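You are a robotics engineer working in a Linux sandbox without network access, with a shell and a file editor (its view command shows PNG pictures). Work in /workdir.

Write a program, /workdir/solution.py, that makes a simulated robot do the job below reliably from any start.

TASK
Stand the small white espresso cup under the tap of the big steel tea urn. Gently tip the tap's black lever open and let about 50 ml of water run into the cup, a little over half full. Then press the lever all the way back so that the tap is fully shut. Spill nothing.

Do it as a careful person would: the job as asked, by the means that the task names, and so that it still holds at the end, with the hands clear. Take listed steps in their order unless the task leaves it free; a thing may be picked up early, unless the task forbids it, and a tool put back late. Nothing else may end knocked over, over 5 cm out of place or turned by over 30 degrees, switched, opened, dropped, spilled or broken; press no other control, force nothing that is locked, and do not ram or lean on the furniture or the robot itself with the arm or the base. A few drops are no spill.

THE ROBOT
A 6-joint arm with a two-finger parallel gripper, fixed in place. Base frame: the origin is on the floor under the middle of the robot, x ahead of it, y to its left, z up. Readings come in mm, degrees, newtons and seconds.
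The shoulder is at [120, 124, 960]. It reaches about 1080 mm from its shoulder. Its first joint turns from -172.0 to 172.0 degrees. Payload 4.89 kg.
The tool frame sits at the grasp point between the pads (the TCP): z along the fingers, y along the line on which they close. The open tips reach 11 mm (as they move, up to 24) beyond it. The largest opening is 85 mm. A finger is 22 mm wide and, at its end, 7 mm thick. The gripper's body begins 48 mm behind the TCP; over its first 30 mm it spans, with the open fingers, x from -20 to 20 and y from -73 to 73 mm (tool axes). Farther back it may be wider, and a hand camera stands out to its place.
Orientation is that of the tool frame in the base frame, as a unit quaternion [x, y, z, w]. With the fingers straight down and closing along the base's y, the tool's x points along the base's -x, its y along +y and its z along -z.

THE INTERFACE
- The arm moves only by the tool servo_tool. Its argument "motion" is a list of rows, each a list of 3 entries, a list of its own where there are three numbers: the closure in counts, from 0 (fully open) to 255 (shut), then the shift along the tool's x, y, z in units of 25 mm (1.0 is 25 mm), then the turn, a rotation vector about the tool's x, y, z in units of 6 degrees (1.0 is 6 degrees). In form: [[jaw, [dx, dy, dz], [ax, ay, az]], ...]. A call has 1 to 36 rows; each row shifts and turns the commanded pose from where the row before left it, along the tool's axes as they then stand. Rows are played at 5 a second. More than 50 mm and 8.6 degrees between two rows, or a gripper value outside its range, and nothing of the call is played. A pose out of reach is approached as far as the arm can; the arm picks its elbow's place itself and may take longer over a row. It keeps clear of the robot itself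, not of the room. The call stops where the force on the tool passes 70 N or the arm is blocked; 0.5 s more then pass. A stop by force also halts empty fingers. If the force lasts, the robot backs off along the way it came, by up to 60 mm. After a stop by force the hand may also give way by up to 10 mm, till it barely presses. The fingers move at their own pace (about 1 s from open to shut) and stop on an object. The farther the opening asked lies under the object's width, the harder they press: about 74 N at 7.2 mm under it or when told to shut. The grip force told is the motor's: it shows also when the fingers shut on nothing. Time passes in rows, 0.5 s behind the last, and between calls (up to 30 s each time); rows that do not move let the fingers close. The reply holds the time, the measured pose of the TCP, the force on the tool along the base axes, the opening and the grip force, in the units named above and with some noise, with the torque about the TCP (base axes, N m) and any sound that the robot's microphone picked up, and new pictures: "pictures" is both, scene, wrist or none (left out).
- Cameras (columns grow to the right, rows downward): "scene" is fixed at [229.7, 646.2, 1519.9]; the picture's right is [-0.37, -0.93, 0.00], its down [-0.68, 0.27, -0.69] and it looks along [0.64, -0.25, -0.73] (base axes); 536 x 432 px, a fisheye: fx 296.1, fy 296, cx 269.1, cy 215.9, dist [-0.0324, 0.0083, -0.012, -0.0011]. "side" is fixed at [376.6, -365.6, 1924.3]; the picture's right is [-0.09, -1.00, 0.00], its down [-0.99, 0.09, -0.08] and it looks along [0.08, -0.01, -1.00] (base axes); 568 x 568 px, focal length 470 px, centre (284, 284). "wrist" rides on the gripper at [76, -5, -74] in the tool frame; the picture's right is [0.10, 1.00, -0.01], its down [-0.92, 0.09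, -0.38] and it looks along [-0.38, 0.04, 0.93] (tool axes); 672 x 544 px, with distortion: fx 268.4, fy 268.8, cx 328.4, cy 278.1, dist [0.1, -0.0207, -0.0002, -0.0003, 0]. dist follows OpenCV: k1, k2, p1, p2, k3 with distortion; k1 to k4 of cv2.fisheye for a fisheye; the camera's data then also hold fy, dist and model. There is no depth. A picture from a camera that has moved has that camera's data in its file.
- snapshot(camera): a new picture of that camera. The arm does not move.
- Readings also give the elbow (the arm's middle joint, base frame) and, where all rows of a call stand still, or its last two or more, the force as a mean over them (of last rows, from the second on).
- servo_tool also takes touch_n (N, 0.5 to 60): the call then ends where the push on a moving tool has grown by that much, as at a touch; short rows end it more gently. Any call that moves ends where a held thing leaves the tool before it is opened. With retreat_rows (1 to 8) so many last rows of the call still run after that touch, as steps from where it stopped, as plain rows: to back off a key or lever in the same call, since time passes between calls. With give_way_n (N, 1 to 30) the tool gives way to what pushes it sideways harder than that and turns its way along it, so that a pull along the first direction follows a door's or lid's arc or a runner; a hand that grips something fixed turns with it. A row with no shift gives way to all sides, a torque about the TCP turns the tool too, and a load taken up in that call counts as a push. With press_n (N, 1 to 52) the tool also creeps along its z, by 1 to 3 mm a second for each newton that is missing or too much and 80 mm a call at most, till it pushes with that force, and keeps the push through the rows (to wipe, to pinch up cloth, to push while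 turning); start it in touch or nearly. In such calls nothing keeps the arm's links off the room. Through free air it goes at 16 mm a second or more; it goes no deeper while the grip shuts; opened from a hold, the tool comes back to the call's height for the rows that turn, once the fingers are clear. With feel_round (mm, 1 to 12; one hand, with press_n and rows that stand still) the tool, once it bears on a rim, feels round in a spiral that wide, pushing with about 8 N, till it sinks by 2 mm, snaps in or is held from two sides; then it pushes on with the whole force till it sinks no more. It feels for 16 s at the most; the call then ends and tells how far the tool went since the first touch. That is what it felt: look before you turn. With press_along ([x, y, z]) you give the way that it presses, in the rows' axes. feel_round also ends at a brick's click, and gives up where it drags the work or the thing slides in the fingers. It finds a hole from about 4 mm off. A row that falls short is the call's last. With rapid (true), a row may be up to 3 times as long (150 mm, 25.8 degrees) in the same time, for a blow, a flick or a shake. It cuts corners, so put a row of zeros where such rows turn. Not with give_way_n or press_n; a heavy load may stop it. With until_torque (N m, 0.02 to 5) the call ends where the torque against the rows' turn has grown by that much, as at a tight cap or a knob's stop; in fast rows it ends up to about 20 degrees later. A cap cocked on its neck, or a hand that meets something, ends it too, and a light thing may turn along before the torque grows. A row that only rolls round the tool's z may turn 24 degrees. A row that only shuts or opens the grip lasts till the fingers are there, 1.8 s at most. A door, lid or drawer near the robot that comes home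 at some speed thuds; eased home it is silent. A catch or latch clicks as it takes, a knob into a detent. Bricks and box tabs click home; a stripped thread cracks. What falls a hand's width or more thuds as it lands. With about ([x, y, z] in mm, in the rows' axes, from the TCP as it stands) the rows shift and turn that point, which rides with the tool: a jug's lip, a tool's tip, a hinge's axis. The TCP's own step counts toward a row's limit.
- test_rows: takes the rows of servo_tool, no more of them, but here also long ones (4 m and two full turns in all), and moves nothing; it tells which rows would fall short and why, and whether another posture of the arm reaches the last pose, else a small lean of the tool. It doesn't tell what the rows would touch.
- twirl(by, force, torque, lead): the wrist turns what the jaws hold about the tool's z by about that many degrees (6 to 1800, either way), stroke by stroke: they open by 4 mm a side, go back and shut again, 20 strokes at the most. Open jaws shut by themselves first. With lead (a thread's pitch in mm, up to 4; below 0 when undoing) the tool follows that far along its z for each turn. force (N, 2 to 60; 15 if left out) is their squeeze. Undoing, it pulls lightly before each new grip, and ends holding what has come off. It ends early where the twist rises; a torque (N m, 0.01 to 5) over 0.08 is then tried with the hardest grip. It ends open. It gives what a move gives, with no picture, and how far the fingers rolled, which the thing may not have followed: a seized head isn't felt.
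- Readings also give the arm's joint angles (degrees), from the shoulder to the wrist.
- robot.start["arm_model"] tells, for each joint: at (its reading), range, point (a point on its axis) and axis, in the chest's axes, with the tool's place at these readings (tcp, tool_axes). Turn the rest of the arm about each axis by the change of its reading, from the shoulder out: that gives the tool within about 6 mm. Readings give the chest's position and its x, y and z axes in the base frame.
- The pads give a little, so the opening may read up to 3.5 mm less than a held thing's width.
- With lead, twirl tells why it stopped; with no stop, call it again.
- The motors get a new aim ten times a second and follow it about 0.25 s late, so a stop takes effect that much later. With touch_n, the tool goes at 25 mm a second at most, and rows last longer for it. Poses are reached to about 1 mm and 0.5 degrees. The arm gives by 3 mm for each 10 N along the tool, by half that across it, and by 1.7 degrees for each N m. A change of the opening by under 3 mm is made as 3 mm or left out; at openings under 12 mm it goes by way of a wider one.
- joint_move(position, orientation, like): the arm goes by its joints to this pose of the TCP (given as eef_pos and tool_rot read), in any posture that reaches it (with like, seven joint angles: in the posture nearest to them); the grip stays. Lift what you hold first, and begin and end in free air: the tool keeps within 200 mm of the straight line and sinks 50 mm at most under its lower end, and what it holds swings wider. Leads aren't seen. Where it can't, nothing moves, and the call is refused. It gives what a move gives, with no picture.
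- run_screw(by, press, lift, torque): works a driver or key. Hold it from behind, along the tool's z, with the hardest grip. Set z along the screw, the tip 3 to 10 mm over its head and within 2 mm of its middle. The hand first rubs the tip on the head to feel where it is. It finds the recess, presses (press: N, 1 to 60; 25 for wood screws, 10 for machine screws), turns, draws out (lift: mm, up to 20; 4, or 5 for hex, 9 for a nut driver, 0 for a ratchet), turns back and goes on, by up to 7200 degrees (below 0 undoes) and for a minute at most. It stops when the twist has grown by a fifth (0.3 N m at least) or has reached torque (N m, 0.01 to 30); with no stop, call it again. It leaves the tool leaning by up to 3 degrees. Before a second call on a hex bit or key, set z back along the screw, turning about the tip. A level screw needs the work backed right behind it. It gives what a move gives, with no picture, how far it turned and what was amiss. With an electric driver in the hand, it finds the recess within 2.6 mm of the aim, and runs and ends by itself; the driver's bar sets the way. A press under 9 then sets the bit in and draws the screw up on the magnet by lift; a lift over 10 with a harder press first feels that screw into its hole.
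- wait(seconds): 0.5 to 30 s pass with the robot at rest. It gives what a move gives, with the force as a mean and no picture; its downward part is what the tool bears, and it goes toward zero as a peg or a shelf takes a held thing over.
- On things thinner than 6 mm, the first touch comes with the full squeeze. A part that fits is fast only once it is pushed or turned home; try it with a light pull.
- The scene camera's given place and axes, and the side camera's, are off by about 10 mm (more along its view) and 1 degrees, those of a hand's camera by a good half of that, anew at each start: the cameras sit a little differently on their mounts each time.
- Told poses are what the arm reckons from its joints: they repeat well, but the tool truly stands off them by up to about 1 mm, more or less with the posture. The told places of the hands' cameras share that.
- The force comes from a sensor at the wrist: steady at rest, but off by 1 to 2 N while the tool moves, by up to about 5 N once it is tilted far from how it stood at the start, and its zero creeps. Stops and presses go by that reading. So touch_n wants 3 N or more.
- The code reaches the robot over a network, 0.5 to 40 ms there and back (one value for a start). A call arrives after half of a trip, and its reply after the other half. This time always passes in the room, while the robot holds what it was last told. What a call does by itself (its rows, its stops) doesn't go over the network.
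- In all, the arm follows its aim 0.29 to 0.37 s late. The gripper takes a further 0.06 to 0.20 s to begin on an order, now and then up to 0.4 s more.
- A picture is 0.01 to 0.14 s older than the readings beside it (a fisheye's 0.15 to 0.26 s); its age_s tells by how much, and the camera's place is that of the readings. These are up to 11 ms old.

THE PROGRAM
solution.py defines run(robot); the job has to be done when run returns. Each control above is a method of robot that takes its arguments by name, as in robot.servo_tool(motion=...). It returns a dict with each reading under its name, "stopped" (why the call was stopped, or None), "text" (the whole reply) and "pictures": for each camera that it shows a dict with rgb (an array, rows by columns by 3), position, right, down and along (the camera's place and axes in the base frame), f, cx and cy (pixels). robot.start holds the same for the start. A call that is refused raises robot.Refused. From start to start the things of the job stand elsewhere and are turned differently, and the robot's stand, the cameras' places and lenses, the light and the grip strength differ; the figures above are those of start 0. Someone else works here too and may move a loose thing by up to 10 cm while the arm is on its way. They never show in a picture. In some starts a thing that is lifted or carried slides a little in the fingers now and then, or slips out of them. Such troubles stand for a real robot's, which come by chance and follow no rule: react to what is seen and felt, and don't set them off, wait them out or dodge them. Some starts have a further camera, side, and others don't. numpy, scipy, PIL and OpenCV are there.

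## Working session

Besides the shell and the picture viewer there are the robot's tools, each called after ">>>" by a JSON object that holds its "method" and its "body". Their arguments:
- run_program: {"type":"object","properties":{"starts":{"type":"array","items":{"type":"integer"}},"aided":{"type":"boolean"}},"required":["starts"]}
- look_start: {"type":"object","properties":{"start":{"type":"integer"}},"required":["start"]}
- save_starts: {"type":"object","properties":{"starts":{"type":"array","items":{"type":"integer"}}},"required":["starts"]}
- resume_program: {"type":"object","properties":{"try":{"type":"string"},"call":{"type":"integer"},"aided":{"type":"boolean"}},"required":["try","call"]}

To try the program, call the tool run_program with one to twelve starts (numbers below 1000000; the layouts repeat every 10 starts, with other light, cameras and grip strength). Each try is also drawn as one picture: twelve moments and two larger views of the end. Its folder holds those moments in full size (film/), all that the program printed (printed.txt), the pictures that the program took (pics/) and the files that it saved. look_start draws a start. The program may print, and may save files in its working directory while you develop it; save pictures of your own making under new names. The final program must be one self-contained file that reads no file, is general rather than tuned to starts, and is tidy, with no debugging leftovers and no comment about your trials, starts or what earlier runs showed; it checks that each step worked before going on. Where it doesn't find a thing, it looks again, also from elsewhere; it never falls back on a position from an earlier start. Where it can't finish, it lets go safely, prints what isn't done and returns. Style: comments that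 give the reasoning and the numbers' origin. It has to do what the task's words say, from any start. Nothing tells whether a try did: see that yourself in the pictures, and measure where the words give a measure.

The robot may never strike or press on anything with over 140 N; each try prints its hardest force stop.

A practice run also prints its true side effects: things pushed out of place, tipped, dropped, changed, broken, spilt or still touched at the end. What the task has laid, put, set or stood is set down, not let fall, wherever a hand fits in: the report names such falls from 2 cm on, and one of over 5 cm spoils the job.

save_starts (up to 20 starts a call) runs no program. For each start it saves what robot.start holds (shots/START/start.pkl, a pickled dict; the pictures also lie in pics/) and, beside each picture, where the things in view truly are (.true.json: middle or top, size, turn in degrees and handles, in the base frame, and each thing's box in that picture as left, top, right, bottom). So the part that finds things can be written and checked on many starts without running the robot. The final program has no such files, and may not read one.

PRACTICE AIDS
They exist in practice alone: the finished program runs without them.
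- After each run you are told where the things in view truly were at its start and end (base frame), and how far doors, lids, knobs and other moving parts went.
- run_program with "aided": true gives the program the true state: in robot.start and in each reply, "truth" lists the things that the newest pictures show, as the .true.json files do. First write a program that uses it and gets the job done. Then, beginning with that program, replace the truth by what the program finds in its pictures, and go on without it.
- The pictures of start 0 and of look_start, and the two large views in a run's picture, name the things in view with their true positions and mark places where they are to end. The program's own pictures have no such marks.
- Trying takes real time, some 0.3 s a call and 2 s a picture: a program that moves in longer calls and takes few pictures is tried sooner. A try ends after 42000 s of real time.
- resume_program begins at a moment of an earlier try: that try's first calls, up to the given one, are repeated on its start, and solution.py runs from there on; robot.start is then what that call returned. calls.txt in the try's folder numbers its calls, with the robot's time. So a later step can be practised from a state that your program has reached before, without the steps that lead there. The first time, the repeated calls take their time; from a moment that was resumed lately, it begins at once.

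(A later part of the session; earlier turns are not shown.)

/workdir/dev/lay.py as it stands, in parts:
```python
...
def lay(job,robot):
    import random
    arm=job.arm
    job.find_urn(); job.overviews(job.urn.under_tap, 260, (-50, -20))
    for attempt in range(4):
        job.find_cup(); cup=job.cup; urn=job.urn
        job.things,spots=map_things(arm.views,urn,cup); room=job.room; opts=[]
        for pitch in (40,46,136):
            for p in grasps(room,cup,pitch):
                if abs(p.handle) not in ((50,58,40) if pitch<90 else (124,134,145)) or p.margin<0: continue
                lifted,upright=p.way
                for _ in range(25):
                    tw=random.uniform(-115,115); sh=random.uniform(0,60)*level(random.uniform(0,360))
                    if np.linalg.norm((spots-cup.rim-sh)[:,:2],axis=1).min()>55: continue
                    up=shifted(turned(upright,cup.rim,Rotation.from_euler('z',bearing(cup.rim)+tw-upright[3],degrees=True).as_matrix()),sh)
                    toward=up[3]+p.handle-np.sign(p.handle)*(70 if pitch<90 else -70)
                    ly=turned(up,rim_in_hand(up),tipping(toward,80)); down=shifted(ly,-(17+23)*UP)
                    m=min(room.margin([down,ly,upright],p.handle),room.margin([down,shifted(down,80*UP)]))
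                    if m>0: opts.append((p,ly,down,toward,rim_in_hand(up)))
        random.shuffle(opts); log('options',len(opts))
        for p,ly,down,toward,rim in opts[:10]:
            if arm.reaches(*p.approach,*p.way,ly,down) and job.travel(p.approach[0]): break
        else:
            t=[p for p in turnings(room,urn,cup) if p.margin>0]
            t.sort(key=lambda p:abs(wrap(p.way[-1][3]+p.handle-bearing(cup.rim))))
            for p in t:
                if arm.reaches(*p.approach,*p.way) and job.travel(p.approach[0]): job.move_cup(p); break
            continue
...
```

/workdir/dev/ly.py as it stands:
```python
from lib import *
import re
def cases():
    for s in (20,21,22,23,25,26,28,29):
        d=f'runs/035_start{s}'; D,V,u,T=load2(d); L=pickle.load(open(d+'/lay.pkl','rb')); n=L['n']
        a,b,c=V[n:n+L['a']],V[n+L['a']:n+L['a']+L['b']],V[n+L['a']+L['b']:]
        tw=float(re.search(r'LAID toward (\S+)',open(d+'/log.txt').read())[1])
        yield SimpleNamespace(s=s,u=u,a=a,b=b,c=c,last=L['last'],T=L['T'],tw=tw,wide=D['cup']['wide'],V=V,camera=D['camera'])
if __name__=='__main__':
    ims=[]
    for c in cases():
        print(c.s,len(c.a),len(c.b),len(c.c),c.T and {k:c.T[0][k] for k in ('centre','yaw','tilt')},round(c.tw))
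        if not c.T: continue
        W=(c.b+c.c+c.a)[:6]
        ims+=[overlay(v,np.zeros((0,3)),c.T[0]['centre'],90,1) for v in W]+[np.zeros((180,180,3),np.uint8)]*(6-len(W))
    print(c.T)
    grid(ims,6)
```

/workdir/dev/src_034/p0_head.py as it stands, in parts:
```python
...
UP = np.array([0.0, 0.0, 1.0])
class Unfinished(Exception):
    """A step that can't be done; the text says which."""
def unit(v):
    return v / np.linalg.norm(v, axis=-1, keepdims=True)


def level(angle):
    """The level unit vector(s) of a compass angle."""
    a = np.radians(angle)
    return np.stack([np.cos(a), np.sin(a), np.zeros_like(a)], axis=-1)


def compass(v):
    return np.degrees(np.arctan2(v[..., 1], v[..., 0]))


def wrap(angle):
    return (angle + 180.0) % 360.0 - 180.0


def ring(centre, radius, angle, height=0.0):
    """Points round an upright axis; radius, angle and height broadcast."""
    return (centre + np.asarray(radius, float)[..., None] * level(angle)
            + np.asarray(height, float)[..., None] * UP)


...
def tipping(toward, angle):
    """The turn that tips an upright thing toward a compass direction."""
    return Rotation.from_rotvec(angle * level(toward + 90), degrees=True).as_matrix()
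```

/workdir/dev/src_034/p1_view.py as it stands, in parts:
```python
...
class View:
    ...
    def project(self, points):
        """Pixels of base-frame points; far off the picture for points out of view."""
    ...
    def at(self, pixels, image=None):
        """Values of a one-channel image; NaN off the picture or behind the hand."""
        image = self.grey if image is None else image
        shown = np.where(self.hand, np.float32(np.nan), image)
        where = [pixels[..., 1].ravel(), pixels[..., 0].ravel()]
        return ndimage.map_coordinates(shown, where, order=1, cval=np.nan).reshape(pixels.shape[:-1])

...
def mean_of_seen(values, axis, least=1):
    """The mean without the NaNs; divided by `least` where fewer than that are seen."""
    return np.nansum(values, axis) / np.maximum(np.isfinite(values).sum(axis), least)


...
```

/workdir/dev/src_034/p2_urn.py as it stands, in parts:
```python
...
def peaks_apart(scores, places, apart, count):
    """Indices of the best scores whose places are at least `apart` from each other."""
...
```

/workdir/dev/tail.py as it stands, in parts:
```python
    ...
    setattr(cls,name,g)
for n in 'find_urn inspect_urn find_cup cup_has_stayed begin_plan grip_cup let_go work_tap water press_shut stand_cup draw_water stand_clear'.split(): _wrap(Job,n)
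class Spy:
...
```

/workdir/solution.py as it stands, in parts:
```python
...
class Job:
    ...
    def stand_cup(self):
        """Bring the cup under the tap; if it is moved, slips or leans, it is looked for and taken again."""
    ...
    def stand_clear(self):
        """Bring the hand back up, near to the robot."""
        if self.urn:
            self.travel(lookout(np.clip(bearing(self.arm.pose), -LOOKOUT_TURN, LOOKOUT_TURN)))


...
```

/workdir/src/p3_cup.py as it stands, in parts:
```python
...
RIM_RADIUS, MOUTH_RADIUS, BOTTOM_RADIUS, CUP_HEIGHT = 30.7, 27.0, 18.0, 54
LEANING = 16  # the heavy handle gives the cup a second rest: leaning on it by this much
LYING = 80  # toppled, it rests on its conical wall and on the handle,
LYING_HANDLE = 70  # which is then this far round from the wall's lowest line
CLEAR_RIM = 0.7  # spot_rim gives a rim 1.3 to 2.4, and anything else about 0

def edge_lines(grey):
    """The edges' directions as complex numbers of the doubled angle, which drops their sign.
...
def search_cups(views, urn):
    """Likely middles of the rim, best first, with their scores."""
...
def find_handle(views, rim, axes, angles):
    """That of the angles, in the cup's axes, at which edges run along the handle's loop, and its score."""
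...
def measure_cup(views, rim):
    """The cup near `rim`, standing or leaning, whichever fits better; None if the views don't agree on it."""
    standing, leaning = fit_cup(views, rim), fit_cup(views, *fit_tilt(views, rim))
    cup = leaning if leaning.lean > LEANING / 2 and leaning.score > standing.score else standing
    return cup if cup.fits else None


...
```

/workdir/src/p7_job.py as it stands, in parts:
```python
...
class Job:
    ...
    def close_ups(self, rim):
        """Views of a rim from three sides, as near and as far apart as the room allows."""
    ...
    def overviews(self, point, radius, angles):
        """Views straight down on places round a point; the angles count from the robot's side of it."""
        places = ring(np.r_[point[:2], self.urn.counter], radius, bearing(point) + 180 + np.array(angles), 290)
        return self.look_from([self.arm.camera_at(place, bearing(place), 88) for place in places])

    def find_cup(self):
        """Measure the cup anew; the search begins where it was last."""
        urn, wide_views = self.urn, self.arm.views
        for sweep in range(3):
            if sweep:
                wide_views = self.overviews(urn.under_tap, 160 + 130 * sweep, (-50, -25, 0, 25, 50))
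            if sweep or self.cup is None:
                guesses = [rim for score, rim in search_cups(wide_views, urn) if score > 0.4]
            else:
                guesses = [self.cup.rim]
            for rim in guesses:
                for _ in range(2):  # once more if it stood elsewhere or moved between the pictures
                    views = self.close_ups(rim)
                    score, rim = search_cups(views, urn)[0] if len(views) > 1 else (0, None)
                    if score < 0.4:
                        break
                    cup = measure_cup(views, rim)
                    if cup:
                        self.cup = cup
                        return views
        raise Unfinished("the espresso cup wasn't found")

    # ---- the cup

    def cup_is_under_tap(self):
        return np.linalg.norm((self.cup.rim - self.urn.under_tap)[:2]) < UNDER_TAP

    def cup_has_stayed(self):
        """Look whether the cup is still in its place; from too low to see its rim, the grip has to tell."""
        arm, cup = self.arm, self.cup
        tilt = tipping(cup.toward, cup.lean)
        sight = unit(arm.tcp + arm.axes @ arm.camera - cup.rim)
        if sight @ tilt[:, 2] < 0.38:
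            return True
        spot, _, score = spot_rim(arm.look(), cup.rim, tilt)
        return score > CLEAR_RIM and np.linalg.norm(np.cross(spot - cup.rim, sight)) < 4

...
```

View /workdir/dev/m.png

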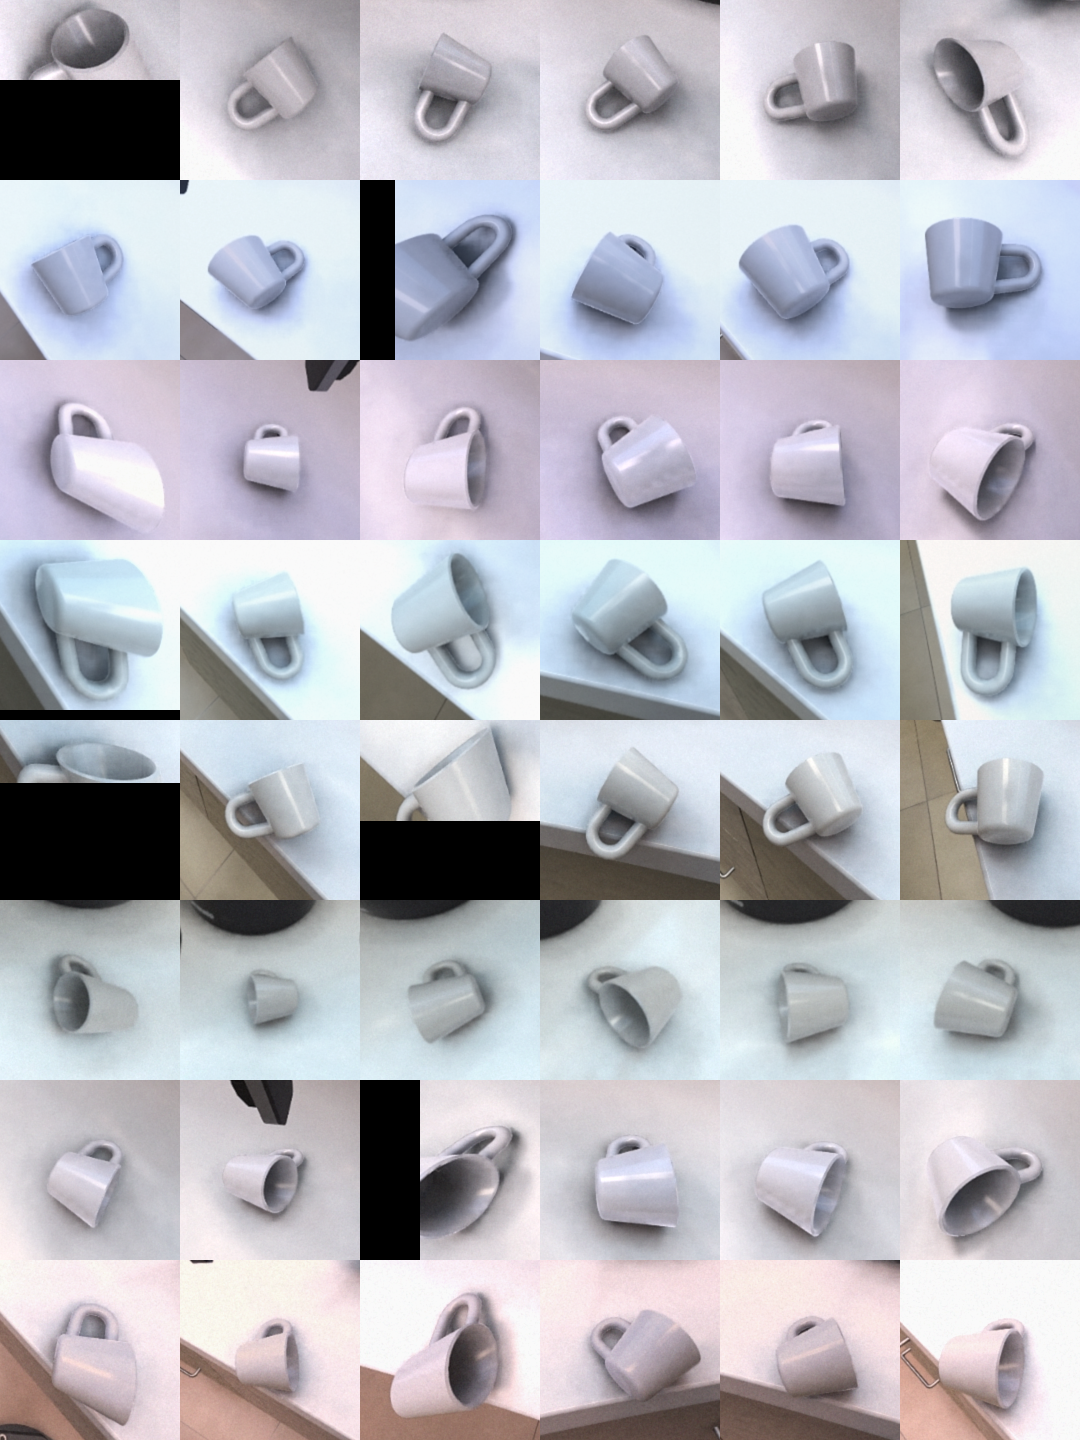

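```bash
cd /workdir && cat >> src/p3_cup.py <<'E'


def lying_likeness(view, lines, rims, axes):
    """How well a view's edge lines run along the outlines of cups with these rims and axes."""
    eye = ((view.place - rims) @ axes)[:, None]
    arc, wall = np.linspace(-75, 75, 6), np.linspace(0.08, 0.85, 6)
    from_below = eye[..., 2] < -CUP_HEIGHT  # the outline is then the bottom's far edge
    pieces = [ring(0, np.interp(depth, [0, 1], [RIM_RADIUS, BOTTOM_RADIUS + 3]), compass(eye) + turn, -depth * CUP_HEIGHT)
              for turn, depth in ((arc, 0), (arc + 180 * from_below, 1), (-83, wall), (83, wall))]
    pixels = view.project(rims[:, None] + np.array(pieces) @ axes.T)
    normal = unit(np.gradient(pixels, axis=2) + 1e-9) @ [1, -1j]
    return (view.at(pixels, lines) / normal ** 2).real.mean(axis=(0, 2))


def search_lying(views, middle, wide, step, count, directions):
    """The likeliest cup on its side, within `count` steps of a place: its score, middle and direction."""
    x, y = np.mgrid[-count:count + 1, -count:count + 1].reshape(2, -1) * step
    middles = middle + np.column_stack([x, y, 0 * x])
    lines = [ndimage.gaussian_filter(edge_lines(view.grey), step / 3) for view in views]
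    found = []
    for toward in directions:
        axes = wide * tipping(toward, LYING)
        scores = mean_of_seen(np.array([lying_likeness(*seen, middles + CUP_HEIGHT / 2 * axes[:, 2], axes)
                                        for seen in zip(views, lines)]), 0, least=3)
        found.append((scores.max(), middles[np.argmax(scores)], toward))
    return max(found, key=first_of)


def measure_lying_cup(views, near, counter, wide):
    """The cup on its side, as far from a place as it may have been moved and rolled; or None."""
    middle = np.r_[near[:2], counter + wide * (RIM_RADIUS + BOTTOM_RADIUS + 3) / 2]
    _, middle, toward = search_lying(views, middle, wide, 4, 36, range(0, 360, 12))
    score, middle, toward = search_lying(views, middle, wide, 1, 5, toward + np.arange(-12, 13, 1.5))
    axes = wide * tipping(toward, LYING)
    rim = middle + CUP_HEIGHT / 2 * axes[:, 2]
    handle, handle_score = find_handle(views, rim, axes, toward + np.arange(-90, 90, 2.0))
    return SimpleNamespace(rim=rim, wide=wide, handle=handle, toward=toward, lean=LYING, score=score, hs=handle_score)
E
cat > dev/t41.py <<'E'
from ly import *
for i,c in enumerate(cases()):
    if i%2!=int(sys.argv[1]): continue
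    T=c.T[0]; hd=unit(np.array(T['handles'][0])-T['centre'])
    for name,W,near in (('a',c.a,c.last),('b',c.b,c.last),('c',c.c,np.array(T['centre'])),('none',c.b,ring(np.array(T['centre']),260,compass(c.u.foot-T['centre'])))):
        t0=time.time(); k=measure_lying_cup(W,near,c.u.counter,c.wide); A=tipping(k.toward,LYING)
        ctr=k.rim+ring(0,(T['size'][0]-T['size'][1])/2,k.handle,-T['size'][2]/2)@A.T; yaw=compass(A@level(k.handle))
        print(c.s,name,f'{k.score:.2f} hs {k.hs:.2f} handle {wrap(k.handle-k.toward):.0f} dyaw {wrap(yaw-T["yaw"]):.0f}',(ctr-T['centre']).round(1),f'{time.time()-t0:.0f}s',flush=True)
E
(timeout 550 python dev/t41.py 0 > /tmp/a0 2>&1 &  timeout 550 python dev/t41.py 1 > /tmp/a1 2>&1; wait); cat /tmp/a0 /tmp/a1
```

```text
20 a 0.56 hs 0.56 handle 80 dyaw 1 [-0.7  0.7  1.4] 3s
20 b 0.26 hs 0.09 handle -66 dyaw 158 [  67.9 -208.    -3. ] 2s
20 c 0.56 hs 0.68 handle 70 dyaw 2 [-0.1 -0.6 -1.8] 3s
20 none 0.32 hs 0.11 handle -8 dyaw 16 [ 129.3 -244.8  -13.9] 2s
22 a 0.75 hs 0.35 handle 72 dyaw -1 [-1.1 -1.6 -1.3] 3s
22 b 0.75 hs 0.55 handle 70 dyaw -0 [ 0.  -1.1 -1.9] 3s
22 c 0.72 hs 0.31 handle 74 dyaw -1 [ 0.5 -1.3 -0.7] 3s
22 none 0.44 hs 0.01 handle -16 dyaw 87 [ -99.6 -325.6  -13.5] 2s
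25 a 0.36 hs 0.74 handle 68 dyaw 2 [-0.   0.3  1.8] 3s
25 b 0.25 hs 0.08 handle -28 dyaw 137 [59.2 -8.  -8.2] 3s
25 c 0.64 hs 0.52 handle 62 dyaw -3 [ 1.4 -2.  -0.1] 3s
25 none 0.24 hs 0.03 handle -22 dyaw -171 [ 144.2 -408.9   -9.1] 3s
28 a 0.70 hs 0.27 handle 74 dyaw 2 [ 0.4 -0.2  0.9] 3s
28 b 0.48 hs 0.42 handle 76 dyaw 1 [-0.8 -0.6  1.5] 3s
28 c 0.56 hs 0.40 handle 74 dyaw 2 [ 0.4 -0.   0.9] 3s
28 none 0.33 hs 0.06 handle 16 dyaw -85 [ -80.4 -293.2  -12. ] 3s
21 a 0.73 hs 0.58 handle -70 dyaw -0 [ 2.2 -1.8 -0.9] 3s
21 b 0.47 hs 0.69 handle -70 dyaw -0 [ 1.2 -1.8 -0.9] 3s
21 c 0.75 hs 0.61 handle -72 dyaw -2 [ 1.  -0.  -0.3] 3s
21 none 0.42 hs 0.10 handle -16 dyaw 96 [   8.9 -383.   -13.1] 3s
23 a 0.61 hs 0.71 handle -74 dyaw -3 [-0.5  0.6  1.5] 3s
23 b 0.60 hs 0.65 handle -68 dyaw 1 [ 0.5 -0.9 -0.4] 3s
23 c 0.64 hs 0.72 handle -76 dyaw -2 [0.  0.4 2.2] 3s
23 none 0.38 hs 0.12 handle 42 dyaw 90 [ 279.8 -354.6   -7.7] 3s
26 a 0.65 hs 0.25 handle 10 dyaw 135 [-21.    0.2 -13.9] 3s
26 b 0.71 hs 0.49 handle -74 dyaw -2 [ 1.4 -0.2 -0.2] 3s
26 c 0.69 hs 0.51 handle -76 dyaw -4 [ 0.9 -0.5  0.4] 3s
26 none 0.41 hs 0.19 handle -6 dyaw 165 [210.2  99.1 -14. ] 3s
29 a 0.65 hs 0.39 handle 72 dyaw -2 [-0.1 -2.7  0.3] 3s
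29 b 0.70 hs 0.51 handle 74 dyaw 0 [-0.4 -1.7  0.9] 3s
29 c 0.61 hs 0.30 handle 72 dyaw -0 [-0.6 -2.   0.3] 3s
29 none 0.32 hs 0.14 handle 16 dyaw -76 [ 212.2 -392.1  -12.2] 2s
```

```bash
cd /workdir && cat > /tmp/ed2.py <<'E'
import sys; sys.path.insert(0,'.')
from dev.sub import sub
s=open('src/p3_cup.py').read()
s=s[:s.index('def lying_likeness')]+'''def lying_likeness(view, lines, rims, axes):
    """How well a view's edge lines run along the outlines of cups with these rims and axes."""
    eye = ((view.place - rims) @ axes)[:, None]
    arc, wall = np.linspace(-75, 75, 6), np.linspace(0.08, 0.85, 6)
    from_below = eye[..., 2] < -CUP_HEIGHT  # the outline is then the bottom's far edge
    pieces = [ring(0, RIM_RADIUS - depth * CUP_TAPER, compass(eye) + turn, -depth * CUP_HEIGHT)
              for turn, depth in ((arc, 0), (arc + 180 * from_below, 1), (-83, wall), (83, wall))]
    pixels = view.project(rims[:, None] + np.array(pieces) @ axes.T)
    normal = unit(np.gradient(pixels, axis=2) + 1e-9) @ [1, -1j]
    return (view.at(pixels, lines) / normal ** 2).real.mean(axis=(0, 2))


def search_lying(views, ground, wide, reach, step=4, directions=range(0, 360, 12)):
    """The likeliest cup on its side within reach of a spot on the counter: its score, middle and direction."""
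    x, y = np.mgrid[-reach:reach + 1:step, -reach:reach + 1:step].reshape(2, -1)
    middles = ground + np.column_stack([x, y, 0 * x]) + wide * (RIM_RADIUS - CUP_TAPER / 2) * UP
    lines = [ndimage.gaussian_filter(edge_lines(view.grey), step / 3) for view in views]
    found = []
    for toward in directions:
        axes = wide * tipping(toward, LYING)
        rims = middles + CUP_HEIGHT / 2 * axes[:, 2]
        scores = mean_of_seen(np.array([lying_likeness(*seen, rims, axes) for seen in zip(views, lines)]), 0, least=2)
        found.append((scores.max(), middles[np.argmax(scores)], toward))
    return max(found, key=first_of)


def measure_lying_cup(views, ground, wide):
    """The cup on its side, as far from a spot on the counter as it may have been moved and rolled; or None."""
    _, middle, toward = search_lying(views, ground, wide, 160)
    score, middle, toward = search_lying(views, np.r_[middle[:2], ground[2]], wide, 5, 1,
                                         toward + np.arange(-12, 13, 1.5))
    axes = wide * tipping(toward, LYING)
    rim = middle + CUP_HEIGHT / 2 * axes[:, 2]
    handle, handle_score = find_handle(views, rim, axes, toward + np.repeat([-LYING_HANDLE, LYING_HANDLE], 7))
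    # Body and handle together score 0.9 to 1.4, and other things under 0.6.
    if score + handle_score < 0.72:
        return None
    return SimpleNamespace(rim=rim, wide=wide, handle=handle, toward=toward, lean=LYING, score=score + handle_score)
'''
open('src/p3_cup.py','w').write(s)
sub('src/p3_cup.py',
("LYING_HANDLE = 70","LYING_HANDLE = 72"),
("LEANING = 16 ","CUP_TAPER = 9.7  # by this much the outside's radius is less at the bottom\nLEANING = 16 "))
s=open('src/p7_job.py').read()
a,b=s.index("    def find_cup(self):"),s.index("    # ---- the cup")
s=s[:a]+'''    def cup_guesses(self):
        """Where the rim may be: where it was last, then where pictures from more and more places show it."""
        urn, views = self.urn, self.arm.views
        if self.cup:
            yield self.cup.rim
        else:
            yield from [rim for score, rim in search_cups(views, urn) if score > ROUND_ENOUGH]
        for radius in (290, 420):
            views = self.overviews(urn.under_tap, radius, (-50, -25, 0, 25, 50))
            if views:
                yield from [rim for score, rim in search_cups(views, urn) if score > ROUND_ENOUGH]
                yield search_lying(views, urn.under_tap, 1, 500)[1]

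    def examine_cup(self, rim):
        """Look closely round a place; gives the cup, whether it stands, leans or lies, or None."""
        for _ in range(2):  # once more if it is elsewhere or moved between the pictures
            views = self.close_ups(rim)
            if len(views) < 2:
                break
            ground = np.r_[rim[:2], self.urn.counter]
            score, rim = search_cups(views, self.urn)[0]
            cup = score > ROUND_ENOUGH and measure_cup(views, rim)
            if cup:
                return cup
            cup = measure_lying_cup(views, ground, self.cup.wide if self.cup else 1)
            if cup:
                views += self.close_ups(cup.rim)
                return measure_lying_cup(views, np.r_[cup.rim[:2], ground[2]], cup.wide)
            if score < ROUND_ENOUGH:
                break
        return None

    def find_cup(self):
        self.cup = next(filter(None, map(self.examine_cup, self.cup_guesses())), None)
        if self.cup is None:
            raise Unfinished("the espresso cup wasn't found")

'''+s[b:]
open('src/p7_job.py','w').write(s)
sub('src/p3_cup.py',("CLEAR_RIM = 0.7","ROUND_ENOUGH = 0.4  # search_cups gives the cup 0.5 or more; lids and saucers may reach that too\nCLEAR_RIM = 0.7"))
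E
python /tmp/ed2.py && sed -i "s/'find_urn inspect_urn find_cup/'find_urn inspect_urn examine_cup find_cup/" dev/tail.py && cat > dev/t41.py <<'E'
from ly import *
for i,c in enumerate(cases()):
    if i%2!=int(sys.argv[1]): continue
    T=c.T[0]
    for name,W,near in (('a',c.a,c.last),('ac',c.a+c.c,np.array(T['centre'])),('none',c.a,ring(np.array(T['centre']),280,compass(c.u.foot-T['centre'])))):
        t0=time.time(); k=measure_lying_cup(W,np.r_[near[:2],c.u.counter],c.wide)
        if not k: print(c.s,name,None); continue
        A=tipping(k.toward,LYING)
        ctr=k.rim+ring(0,(T['size'][0]-T['size'][1])/2,k.handle,-T['size'][2]/2)@A.T; yaw=compass(A@level(k.handle))
        print(c.s,name,f'{k.score:.2f} handle {wrap(k.handle-k.toward):.0f} dyaw {wrap(yaw-T["yaw"]):.0f}',(ctr-T['centre']).round(1),f'{time.time()-t0:.0f}s',flush=True)
    for W in (c.a,c.c):
        s,r=search_cups(W,c.u)[0]; print('   upright?',round(s,2),(r-T['centre']).round(),s>.4 and measure_cup(W,r),flush=True)
    t0=time.time(); s,m,t=search_lying(c.b,c.u.under_tap,1,500); print('   wide',round(s,2),(m-T['centre']).round(),round(time.time()-t0))
E
(timeout 570 python dev/t41.py 0 > /tmp/a0 2>&1 &  timeout 570 python dev/t41.py 1 > /tmp/a1 2>&1; wait); cat /tmp/a0 /tmp/a1
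```

```text
20 a 0.90 handle 72 dyaw -1 [-0.4 -0.  -1.2] 4s
20 ac 1.11 handle 72 dyaw 2 [-0.1 -1.3 -1.2] 8s
20 none None
   upright? 0.35 [  66. -182.   33.] False
   upright? 0.36 [-9.  5. 33.] False
   wide 0.57 [ 345. -258.    5.] 23
22 a 1.11 handle 72 dyaw -1 [-1.1 -1.6 -1.3] 3s
22 ac 1.03 handle 72 dyaw -1 [-0.7 -2.2 -1.3] 6s
22 none None
   upright? 0.4 [-6. 10. 33.] False
   upright? 0.38 [-109. -246.   33.] False
   wide 0.57 [-102. -328.    5.] 28
25 a 1.22 handle 72 dyaw 3 [-0.   0.8  3.1] 3s
25 ac 1.16 handle 72 dyaw 2 [-0.3 -0.1  3.1] 7s
25 none 0.86 handle -72 dyaw -62 [ -60.1 -403.2    3.1] 3s
   upright? 0.3 [ -9. -18.  37.] False
   upright? 0.35 [-194. -160.   37.] False
   wide 0.45 [ 145. -446.    9.] 29
28 a 0.95 handle 72 dyaw 1 [ 0.2 -0.1  0.2] 3s
28 ac 0.95 handle 72 dyaw 1 [0.2 0.1 0.2] 7s
28 none 0.97 handle -72 dyaw 68 [  93.5 -322.9    0.2] 3s
   upright? 0.38 [-136. -259.   35.] False
   upright? 0.32 [-21.  38.  35.] False
   wide 0.53 [  92. -367.    7.] 30
21 a 1.33 handle -72 dyaw -1 [ 2.  -2.  -0.3] 3s
21 ac 1.25 handle -72 dyaw 1 [ 1.9 -1.3 -0.3] 7s
21 none 0.81 handle -72 dyaw 133 [ 220.  -348.6   -0.3] 3s
   upright? 0.4 [-6. 12. 34.] False
   upright? 0.38 [ 4. 15. 34.] False
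   wide 0.52 [-307. -244.    6.] 33
23 a 1.33 handle -72 dyaw -3 [-0.4  0.4  0.9] 3s
23 ac 1.25 handle -72 dyaw -1 [-0.7  0.   0.9] 6s
23 none None
   upright? 0.34 [-17.  14.  35.] False
   upright? 0.35 [-125. -183.   35.] False
   wide 0.51 [ 291. -339.    7.] 30
26 a 0.77 handle -72 dyaw 3 [ 1.   1.4 -0.9] 3s
26 ac 0.98 handle -72 dyaw -1 [ 1.5  0.2 -0.9] 6s
26 none None
   upright? 0.41 [-44.  -6.  34.] None
   upright? 0.42 [-34.  -6.  34.] None
   wide 0.59 [-18.  -0.   6.] 30
29 a 1.06 handle 72 dyaw -2 [-0.1 -2.7  0.3] 4s
29 ac 1.01 handle 72 dyaw -0 [-0.6 -1.   0.3] 7s
29 none 0.81 handle -72 dyaw 102 [ 274.2 -366.6    0.3] 3s
   upright? 0.36 [-134. -148.   34.] False
   upright? 0.33 [-1. 12. 34.] False
   wide 0.64 [ 284. -415.    6.] 31
```

```bash
cd /workdir && python - <<'E'
from dev.sub import sub
sub('src/p3_cup.py',
("""    return (view.at(pixels, lines) / normal ** 2).real.mean(axis=(0, 2))
""","""    steep = unit(view.place - rims)[:, 2] > 0.5  # from afar, the cup is no bigger than any clutter
    return np.where(steep, (view.at(pixels, lines) / normal ** 2).real.mean(axis=(0, 2)), np.nan)
"""))
E
sed -i 's/for W in (c.a,c.c):/for W in ():/' dev/t41.py
(timeout 570 python dev/t41.py 0 > /tmp/a0 2>&1 &  timeout 570 python dev/t41.py 1 > /tmp/a1 2>&1; wait); cat /tmp/a0 /tmp/a1
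```

```text
20 a 0.90 handle 72 dyaw -1 [-0.4 -0.  -1.2] 4s
20 ac 1.11 handle 72 dyaw 2 [-0.1 -1.3 -1.2] 8s
20 none None
   wide 0.57 [ 345. -258.    5.] 23
22 a 1.11 handle 72 dyaw -1 [-1.1 -1.6 -1.3] 3s
22 ac 1.03 handle 72 dyaw -1 [-0.7 -2.2 -1.3] 7s
22 none None
   wide 0.57 [-102. -328.    5.] 31
25 a 1.22 handle 72 dyaw 3 [-0.   0.8  3.1] 3s
25 ac 1.16 handle 72 dyaw 2 [-0.3 -0.1  3.1] 7s
25 none None
   wide 0.4 [-159. -374.    9.] 33
28 a 0.95 handle 72 dyaw 1 [ 0.2 -0.1  0.2] 4s
28 ac 0.95 handle 72 dyaw 1 [0.2 0.1 0.2] 7s
28 none 0.77 handle -72 dyaw 83 [  22.5 -277.2    0.2] 4s
   wide 0.47 [-12.  13.   7.] 29
21 a 1.33 handle -72 dyaw -1 [ 2.  -2.  -0.3] 3s
21 ac 1.25 handle -72 dyaw 1 [ 1.9 -1.3 -0.3] 8s
21 none None
   wide 0.52 [-307. -244.    6.] 35
23 a 1.33 handle -72 dyaw -3 [-0.4  0.4  0.9] 4s
23 ac 1.25 handle -72 dyaw -1 [-0.7  0.   0.9] 7s
23 none None
   wide 0.39 [-21.   5.   7.] 31
26 a 0.77 handle -72 dyaw 3 [ 1.   1.4 -0.9] 4s
26 ac 0.98 handle -72 dyaw -1 [ 1.5  0.2 -0.9] 7s
26 none None
   wide 0.59 [-18.  -0.   6.] 35
29 a 1.06 handle 72 dyaw -2 [-0.1 -2.7  0.3] 4s
29 ac 1.01 handle 72 dyaw -0 [-0.6 -1.   0.3] 7s
29 none None
   wide 0.53 [-8. 13.  6.] 29
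```

```bash
cd /workdir && cat > /tmp/ed3.py <<'E'
import sys; sys.path.insert(0,'.')
from dev.sub import sub
s=open('src/p3_cup.py').read()
s=s[:s.index('def search_lying')]+'''def search_lying(views, ground, wide, reach, step=4, directions=range(0, 360, 12)):
    """Likely cups on their side within reach of a spot on the counter, best first: score, middle and direction."""
    x, y = np.mgrid[-reach:reach + 1:step, -reach:reach + 1:step].reshape(2, -1)
    middles = ground + np.column_stack([x, y, 0 * x]) + wide * (RIM_RADIUS - CUP_TAPER / 2) * UP
    lines = [ndimage.gaussian_filter(edge_lines(view.grey), step / 3) for view in views]
    scores = np.array([mean_of_seen(np.array([lying_likeness(*seen, middles, wide * tipping(toward, LYING))
                                              for seen in zip(views, lines)]), 0, least=2) for toward in directions])
    return [(scores[:, i].max(), middles[i], directions[np.argmax(scores[:, i])])
            for i in peaks_apart(scores.max(axis=0), middles, 80, 3)]


def measure_lying_cup(views, ground, wide, least):
    """The cup on its side, as far from a spot on the counter as it may have been moved and rolled.

    Seen from near, body and handle together score 0.9 to 1.4, and other things under
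    0.8. Gives None if nothing scores `least`.
    """
    best = None
    for _, middle, toward in search_lying(views, ground, wide, 160):
        near, directions = np.r_[middle[:2], ground[2]], toward + np.arange(-12, 13, 1.5)
        for score, middle, toward in search_lying(views, near, wide, 5, 1, directions):
            axes = wide * tipping(toward, LYING)
            rim = middle + CUP_HEIGHT / 2 * axes[:, 2]
            for side in (-1, 1):
                handle, handle_score = find_handle(views, rim, axes, np.array([toward + side * LYING_HANDLE]))
                if score + handle_score > least:
                    least = score + handle_score
                    best = SimpleNamespace(rim=rim, wide=wide, handle=handle, toward=toward, lean=LYING, score=least)
    return best
'''
open('src/p3_cup.py','w').write(s)
sub('src/p3_cup.py',
('''def lying_likeness(view, lines, rims, axes):
    """How well a view's edge lines run along the outlines of cups with these rims and axes."""
''','''def lying_likeness(view, lines, middles, axes):
    """How well a view's edge lines run along the outlines of cups with these middles and axes."""
    rims = middles + CUP_HEIGHT / 2 * axes[:, 2]
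'''))
sub('src/p7_job.py',
("yield search_lying(views, urn.under_tap, 1, 500)[1]","yield from [middle for _, middle, _ in search_lying(views, urn.under_tap, 1, 500)]"),
("self.cup.wide if self.cup else 1)","self.cup.wide if self.cup else 1, least=0.65)"),
("ground[2]], cup.wide)","ground[2]], cup.wide, least=0.85)"),
("""        if sight @ tilt[:, 2] < 0.38:""","""        if cup.lean == LYING or sight @ tilt[:, 2] < 0.38:"""),
("from too low to see its rim, the grip has to tell","where its rim can't be seen, the grip has to tell"))
E
python /tmp/ed3.py; sed -i "s/t0=time.time(); s,m,t=search_lying.*/t0=time.time(); print('   wide',[(round(s,2),round(np.linalg.norm(m-T['centre']))) for s,m,t in search_lying(c.b,c.u.under_tap,1,500)],round(time.time()-t0))/" dev/t41.py
(timeout 570 python dev/t41.py 0 > /tmp/a0 2>&1 &  timeout 570 python dev/t41.py 1 > /tmp/a1 2>&1; wait); cat /tmp/a0 /tmp/a1 | sed 's/np.float64//g'
```

```text
Traceback (most recent call last):
  File "/workdir/dev/t41.py", line 6, in <module>
    t0=time.time(); k=measure_lying_cup(W,np.r_[near[:2],c.u.counter],c.wide)
                      ~~~~~~~~~~~~~~~~~^^^^^^^^^^^^^^^^^^^^^^^^^^^^^^^^^^^^^^
TypeError: measure_lying_cup() missing 1 required positional argument: 'least'
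Traceback (most recent call last):
  File "/workdir/dev/t41.py", line 6, in <module>
    t0=time.time(); k=measure_lying_cup(W,np.r_[near[:2],c.u.counter],c.wide)
                      ~~~~~~~~~~~~~~~~~^^^^^^^^^^^^^^^^^^^^^^^^^^^^^^^^^^^^^^
TypeError: measure_lying_cup() missing 1 required positional argument: 'least'
```

```bash
cd /workdir && sed -i 's/c.u.counter\],c.wide)/c.u.counter],c.wide,0.3)/' dev/t41.py
(timeout 570 python dev/t41.py 0 > /tmp/a0 2>&1 &  timeout 570 python dev/t41.py 1 > /tmp/a1 2>&1; wait); cat /tmp/a0 /tmp/a1 | sed 's/np.float64//g' | cut -c1-70
```

```text
20 a 0.90 handle 72 dyaw -1 [-0.4 -0.  -1.2] 4s
20 ac 1.11 handle 72 dyaw 2 [-0.1 -1.3 -1.2] 8s
20 none 0.63 handle 72 dyaw 133 [  89.7 -276.    -1.2] 4s
   wide [((0.57), 431), ((0.36), 278), ((0.34), 423)] 15
22 a 1.11 handle 72 dyaw -1 [-1.1 -1.6 -1.3] 3s
22 ac 1.03 handle 72 dyaw -1 [-0.7 -2.2 -1.3] 5s
22 none 0.40 handle -72 dyaw 59 [ -90.1 -150.6   -1.3] 3s
   wide [((0.57), 343), ((0.5), 19), ((0.34), 346)] 26
25 a 1.22 handle 72 dyaw 3 [-0.   0.8  3.1] 4s
25 ac 1.16 handle 72 dyaw 2 [-0.3 -0.1  3.1] 7s
25 none 0.57 handle -72 dyaw -70 [  -3.5 -327.6    3.1] 3s
   wide [((0.4), 407), ((0.36), 347), ((0.34), 466)] 29
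28 a 0.95 handle 72 dyaw 1 [ 0.2 -0.1  0.2] 3s
28 ac 0.95 handle 72 dyaw 1 [0.2 0.1 0.2] 7s
28 none 0.77 handle -72 dyaw 83 [  22.5 -277.2    0.2] 4s
   wide [((0.47), 19), ((0.42), 294), ((0.42), 297)] 32
21 a 1.33 handle -72 dyaw -1 [ 2.  -2.  -0.3] 4s
21 ac 1.25 handle -72 dyaw 1 [ 1.9 -1.3 -0.3] 7s
21 none 0.58 handle -72 dyaw 115 [ -85.2 -343.3   -0.3] 3s
   wide [((0.52), 392), ((0.44), 337), ((0.44), 21)] 22
23 a 1.33 handle -72 dyaw -3 [-0.4  0.4  0.9] 3s
23 ac 1.25 handle -72 dyaw -1 [-0.7  0.   0.9] 8s
23 none 0.44 handle 72 dyaw 18 [ -38.1 -223.     0.9] 4s
   wide [((0.39), 22), ((0.3), 341), ((0.28), 321)] 27
26 a 0.77 handle -72 dyaw 3 [ 1.   1.4 -0.9] 4s
26 ac 0.98 handle -72 dyaw -1 [ 1.5  0.2 -0.9] 7s
26 none 0.61 handle 72 dyaw -63 [202.8  55.4  -0.9] 3s
   wide [((0.59), 19), ((0.53), 256), ((0.46), 161)] 30
29 a 1.06 handle 72 dyaw -2 [-0.1 -2.7  0.3] 4s
29 ac 1.01 handle 72 dyaw -0 [-0.6 -1.   0.3] 9s
29 none 0.51 handle -72 dyaw 143 [  75.2 -262.5    0.3] 4s
   wide [((0.53), 17), ((0.38), 372), ((0.35), 236)] 30
```

```bash
cd /workdir && python - <<'E'
from dev.sub import sub
sub('dev/lay.py',
("        job.things,spots=map","        if cup.lean==LYING: return\n        job.things,spots=map"),
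("        random.shuffle(opts); log","        want=random.uniform(-180,180); opts.sort(key=lambda o:abs(wrap(o[3]-want))); log"),
("min()>55: continue","min()>40: continue"))
E
cat > dev/lay_test.py <<'E'
def _run(robot):
    job=Job(robot); lay(job,robot); job.stand_cup(); job.stand_clear()
E
cat src/p*.py dev/tail.py dev/lay.py dev/lay_test.py > solution.py; python -c "import solution"; rm -f log.txt
```

```text
(no output)
```

>>> {"method": "run_program", "body": {"starts": [20,21,22,23,25,26,28,29], "aided": true}}

```text
start 20: the program ran to its end; ended at 298 s after 121 calls; force stops 0; side effects: none; picture: runs/036_start20/film.png
truly, at the start (base frame, mm): espresso cup middle [547.0, -543.0, 910.0], turned 75.0 degrees; tea urn tap lever middle [490.0, -666.0, 1053.0], turned to 0.0 degrees (shut 0.0, open 60.0); teapot lid middle [249.0, -589.0, 1010.0], turned -154.0 degrees; teapot middle [252.0, -587.0, 941.0], turned -154.0 degrees
truly, at the end (base frame, mm): espresso cup middle [494.0, -641.0, 910.0], turned 65.0 degrees; teapot lid middle [249.0, -589.0, 1010.0], turned -154.0 degrees; tea urn tap lever middle [490.0, -666.0, 1053.0], turned to 0.0 degrees (shut 0.0, open 60.0); teapot middle [252.0, -587.0, 941.0], turned -154.0 degrees
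truly, parts that move: tea urn tap lever turns from 0 (shut) to 60 (open) degrees: 0 at the start, 0 to 0 on the way, 0 at the end; tea urn heat dial turns from 180 (shut) to 0 (open) degrees: 180 at the start, 180 to 180 on the way, 180 at the end; hot chocolate machine mains switch turns from 0 (shut) to 50 (open) degrees: -0 at the start, -0 to -0 on the way, -0 at the end

start 21: the program crashed; ended at 263 s after 107 calls; force stops 0; side effects: espresso cup tipped; picture: runs/036_start21/film.png
truly, at the start (base frame, mm): espresso cup middle [403.0, -411.0, 933.0], turned -138.0 degrees
truly, at the end (base frame, mm): espresso cup middle [423.0, -403.0, 925.0], turned -138.0 degrees; tea urn tap lever middle [367.0, -728.0, 1081.0], turned to 0.0 degrees (shut 0.0, open 60.0); tea urn heat dial middle [444.0, -716.0, 957.0], turned to 180.0 degrees (shut 180.0, open 0.0); teapot lid middle [141.0, -644.0, 1036.0], turned 160.0 degrees; teapot middle [145.0, -645.0, 965.0], turned 160.0 degrees; tea urn middle [464.0, -819.0, 1104.0], turned -133.0 degrees
truly, parts that move: tea urn tap lever turns from 0 (shut) to 60 (open) degrees: 0 at the start, 0 to 0 on the way, 0 at the end; tea urn heat dial turns from 180 (shut) to 0 (open) degrees: 180 at the start, 180 to 180 on the way, 180 at the end
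Traceback (most recent call last):
  File "solution.py", line 1393, in run
    try: _run(Spy(robot))
         ~~~~^^^^^^^^^^^^
  File "solution.py", line 1438, in _run
    job=Job(robot); lay(job,robot); job.stand_cup(); job.stand_clear()
                                    ~~~~~~~~~~~~~^^
  File "solution.py", line 1368, in g
    try: r=f(self,*a,**k)
           ~^^^^^^^^^^^^^
  File "solution.py", line 1170, in stand_cup
    self.move_cup(self.begin_plan(max(-2 * attempt, TIGHTEST)))
                  ~~~~~~~~~~~~~~~^^^^^^^^^^^^^^^^^^^^^^^^^^^^^
  File "solution.py", line 1368, in g
    try: r=f(self,*a,**k)
           ~^^^^^^^^^^^^^
  File "solution.py", line 1184, in begin_plan
    raise Unfinished("there is no clear way to bring the cup under the tap")
<run_path>.Unfinished: there is no clear way to bring the cup under the tap

start 22: the program ran to its end; ended at 357 s after 133 calls; force stops 0; side effects: none; picture: runs/036_start22/film.png
truly, at the start (base frame, mm): espresso cup middle [642.0, -544.0, 901.0], turned -51.0 degrees; teapot lid middle [104.0, -549.0, 1001.0], turned 159.0 degrees; teapot middle [107.0, -550.0, 932.0], turned 159.0 degrees; tea bag middle [-119.0, -601.0, 882.0]; tea bag middle [-127.0, -679.0, 882.0]; tea bag middle [-207.0, -592.0, 882.0]; tea box middle [-171.0, -674.0, 894.0], turned 174.0 degrees; teapot lid middle [13.0, -858.0, 1001.0], turned -159.0 degrees
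truly, at the end (base frame, mm): espresso cup middle [458.0, -686.0, 901.0], turned -163.0 degrees; teapot lid middle [104.0, -549.0, 1001.0], turned 159.0 degrees
truly, parts that move: tea urn tap lever turns from 0 (shut) to 60 (open) degrees: 0 at the start, 0 to 0 on the way, 0 at the end; tea urn heat dial turns from 180 (shut) to 0 (open) degrees: 180 at the start, 180 to 180 on the way, 180 at the end; hot chocolate machine mains switch turns from 0 (shut) to 50 (open) degrees: -0 at the start, -0 to -0 on the way, -0 at the end; tea top drawer slides from 0 (shut) to 392 (open) mm: 0 at the start, 0 to 0 on the way, 0 at the end

start 23: the program ran to its end; ended at 568 s after 199 calls; force stops 0; side effects: none; picture: runs/036_start23/film.png
truly, at the start (base frame, mm): espresso cup middle [432.0, -300.0, 945.0], turned 39.0 degrees; teapot lid middle [242.0, -588.0, 1049.0], turned 156.0 degrees; teapot middle [245.0, -590.0, 978.0], turned 156.0 degrees
truly, at the end (base frame, mm): espresso cup middle [538.0, -590.0, 945.0], turned 142.0 degrees; teapot lid middle [242.0, -588.0, 1049.0], turned 156.0 degrees; tea urn tap lever middle [555.0, -605.0, 1094.0], turned to 0.0 degrees (shut 0.0, open 60.0); teapot middle [245.0, -590.0, 978.0], turned 156.0 degrees
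truly, parts that move: tea urn tap lever turns from 0 (shut) to 60 (open) degrees: 0 at the start, 0 to 0 on the way, 0 at the end; tea urn heat dial turns from 180 (shut) to 0 (open) degrees: 180 at the start, 180 to 180 on the way, 180 at the end

start 25: the program ran to its end; ended at 300 s after 133 calls; force stops 0; side effects: none; picture: runs/036_start25/film.png
truly, at the start (base frame, mm): espresso cup middle [449.0, -478.0, 946.0], turned -43.0 degrees; teapot lid middle [80.0, -654.0, 1050.0], turned 156.0 degrees
truly, at the end (base frame, mm): espresso cup middle [538.0, -769.0, 946.0], turned -49.0 degrees
truly, parts that move: tea urn tap lever turns from 0 (shut) to 60 (open) degrees: 0 at the start, 0 to 0 on the way, 0 at the end; tea urn heat dial turns from 180 (shut) to 0 (open) degrees: 180 at the start, 180 to 180 on the way, 180 at the end; tea top drawer slides from 0 (shut) to 412 (open) mm: 0 at the start, 0 to 0 on the way, 0 at the end

start 26: the program crashed; ended at 292 s after 124 calls; force stops 0; side effects: espresso cup tipped; picture: runs/036_start26/film.png
truly, at the start (base frame, mm): espresso cup middle [604.0, 32.0, 919.0], turned 73.0 degrees; half cup button middle [565.0, 525.0, 1242.0], slid to -0.0 (shut 0.0, open 4.0)
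truly, at the end (base frame, mm): espresso cup middle [665.0, -2.0, 911.0], turned 53.0 degrees; tea urn tap lever middle [718.0, 64.0, 1064.0], turned to 0.0 degrees (shut 0.0, open 60.0); tea urn middle [803.0, -35.0, 1087.0], turned -139.0 degrees; tea urn heat dial middle [794.0, 68.0, 942.0], turned to 180.0 degrees (shut 180.0, open 0.0); urn lid middle [819.0, -54.0, 1298.0], turned -139.0 degrees; teapot lid middle [539.0, -320.0, 1020.0], turned -7.0 degrees; teapot middle [535.0, -320.0, 951.0], turned -7.0 degrees; teapot middle [801.0, -397.0, 951.0], turned -73.0 degrees; saucer middle [933.0, 241.0, 957.0], turned 80.0 degrees; saucer middle [933.0, 241.0, 946.0], turned 80.0 degrees; saucer middle [933.0, 241.0, 935.0], turned 80.0 degrees; saucer middle [933.0, 241.0, 924.0], turned 80.0 degrees; saucer middle [933.0, 241.0, 913.0], turned 80.0 degrees; saucer middle [933.0, 241.0, 902.0], turned 80.0 degrees
truly, parts that move: half cup button slides from 0 (shut) to 4 (open) mm: -0 at the start, -0 to -0 on the way, -0 at the end; hot chocolate button slides from 0 (shut) to 4 (open) mm: -0 at the start, -0 to -0 on the way, -0 at the end; hot chocolate machine mains switch turns from 0 (shut) to 50 (open) degrees: -0 at the start, -0 to -0 on the way, -0 at the end; tea urn tap lever turns from 0 (shut) to 60 (open) degrees: 0 at the start, 0 to 0 on the way, 0 at the end; tea urn heat dial turns from 180 (shut) to 0 (open) degrees: 180 at the start, 180 to 180 on the way, 180 at the end
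Traceback (most recent call last):
  File "solution.py", line 1393, in run
    try: _run(Spy(robot))
         ~~~~^^^^^^^^^^^^
  File "solution.py", line 1438, in _run
    job=Job(robot); lay(job,robot); job.stand_cup(); job.stand_clear()
                                    ~~~~~~~~~~~~~^^
  File "solution.py", line 1368, in g
    try: r=f(self,*a,**k)
           ~^^^^^^^^^^^^^
  File "solution.py", line 1170, in stand_cup
    self.move_cup(self.begin_plan(max(-2 * attempt, TIGHTEST)))
                  ~~~~~~~~~~~~~~~^^^^^^^^^^^^^^^^^^^^^^^^^^^^^
  File "solution.py", line 1368, in g
    try: r=f(self,*a,**k)
           ~^^^^^^^^^^^^^
  File "solution.py", line 1184, in begin_plan
    raise Unfinished("there is no clear way to bring the cup under the tap")
<run_path>.Unfinished: there is no clear way to bring the cup under the tap

start 28: the program crashed; ended at 308 s after 131 calls; force stops 0; side effects: espresso cup tipped; picture: runs/036_start28/film.png
truly, at the start (base frame, mm): espresso cup middle [672.0, -382.0, 911.0], turned 137.0 degrees; teapot lid middle [252.0, -561.0, 1011.0], turned -146.0 degrees; teapot middle [255.0, -559.0, 942.0], turned -146.0 degrees; tea urn tap lever middle [518.0, -664.0, 1054.0], turned to 0.0 degrees (shut 0.0, open 60.0)
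truly, at the end (base frame, mm): espresso cup middle [772.0, -345.0, 904.0], turned 146.0 degrees; tea urn heat dial middle [592.0, -671.0, 934.0], turned to 180.0 degrees (shut 180.0, open 0.0); tea urn tap lever middle [518.0, -664.0, 1054.0], turned to 0.0 degrees (shut 0.0, open 60.0); saucer middle [866.0, -733.0, 948.0], turned 60.0 degrees; saucer middle [866.0, -733.0, 937.0], turned 60.0 degrees; saucer middle [866.0, -733.0, 927.0], turned 60.0 degrees; saucer middle [866.0, -733.0, 916.0], turned 60.0 degrees; saucer middle [866.0, -733.0, 905.0], turned 60.0 degrees; saucer middle [866.0, -733.0, 894.0], turned 60.0 degrees; tea top drawer middle [832.0, -473.0, 686.0], slid to 0.0 (shut 0.0, open 392.0); tea urn middle [586.0, -772.0, 1076.0], turned -148.0 degrees; urn lid middle [599.0, -793.0, 1283.0], turned -148.0 degrees
truly, parts that move: tea urn tap lever turns from 0 (shut) to 60 (open) degrees: 0 at the start, 0 to 0 on the way, 0 at the end; tea urn heat dial turns from 180 (shut) to 0 (open) degrees: 180 at the start, 180 to 180 on the way, 180 at the end; tea top drawer slides from 0 (shut) to 392 (open) mm: 0 at the start, 0 to 0 on the way, 0 at the end
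Traceback (most recent call last):
  File "solution.py", line 1393, in run
    try: _run(Spy(robot))
         ~~~~^^^^^^^^^^^^
  File "solution.py", line 1438, in _run
    job=Job(robot); lay(job,robot); job.stand_cup(); job.stand_clear()
                                    ~~~~~~~~~~~~~^^
  File "solution.py", line 1368, in g
    try: r=f(self,*a,**k)
           ~^^^^^^^^^^^^^
  File "solution.py", line 1170, in stand_cup
    self.move_cup(self.begin_plan(max(-2 * attempt, TIGHTEST)))
                  ~~~~~~~~~~~~~~~^^^^^^^^^^^^^^^^^^^^^^^^^^^^^
  File "solution.py", line 1368, in g
    try: r=f(self,*a,**k)
           ~^^^^^^^^^^^^^
  File "solution.py", line 1184, in begin_plan
    raise Unfinished("there is no clear way to bring the cup under the tap")
<run_path>.Unfinished: there is no clear way to bring the cup under the tap

start 29: the program ran to its end; ended at 659 s after 238 calls; force stops 0; side effects: none; picture: runs/036_start29/film.png
truly, at the start (base frame, mm): espresso cup middle [290.0, -399.0, 924.0], turned 28.0 degrees; teapot lid middle [171.0, -556.0, 1025.0], turned -154.0 degrees; teapot middle [174.0, -554.0, 955.0], turned -154.0 degrees; tea bag middle [-109.0, -626.0, 904.0]; tea bag middle [-117.0, -705.0, 904.0]; tea bag middle [-198.0, -616.0, 904.0]; tea box middle [-162.0, -700.0, 916.0], turned 174.0 degrees; tea bag middle [-207.0, -695.0, 904.0]; tea bag middle [-126.0, -785.0, 904.0]; teapot lid middle [123.0, -889.0, 1025.0], turned -179.0 degrees; tea urn tap lever middle [369.0, -714.0, 1069.0], turned to 0.0 degrees (shut 0.0, open 60.0)
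truly, at the end (base frame, mm): espresso cup middle [349.0, -710.0, 924.0], turned 170.0 degrees; teapot lid middle [151.0, -573.0, 1025.0], turned -152.0 degrees; tea urn tap lever middle [369.0, -714.0, 1069.0], turned to 0.0 degrees (shut 0.0, open 60.0); teapot middle [154.0, -568.0, 955.0], turned -152.0 degrees
truly, parts that move: tea urn tap lever turns from 0 (shut) to 60 (open) degrees: 0 at the start, 0 to 0 on the way, 0 at the end; tea urn heat dial turns from 180 (shut) to 0 (open) degrees: 180 at the start, 180 to 180 on the way, 180 at the end
```

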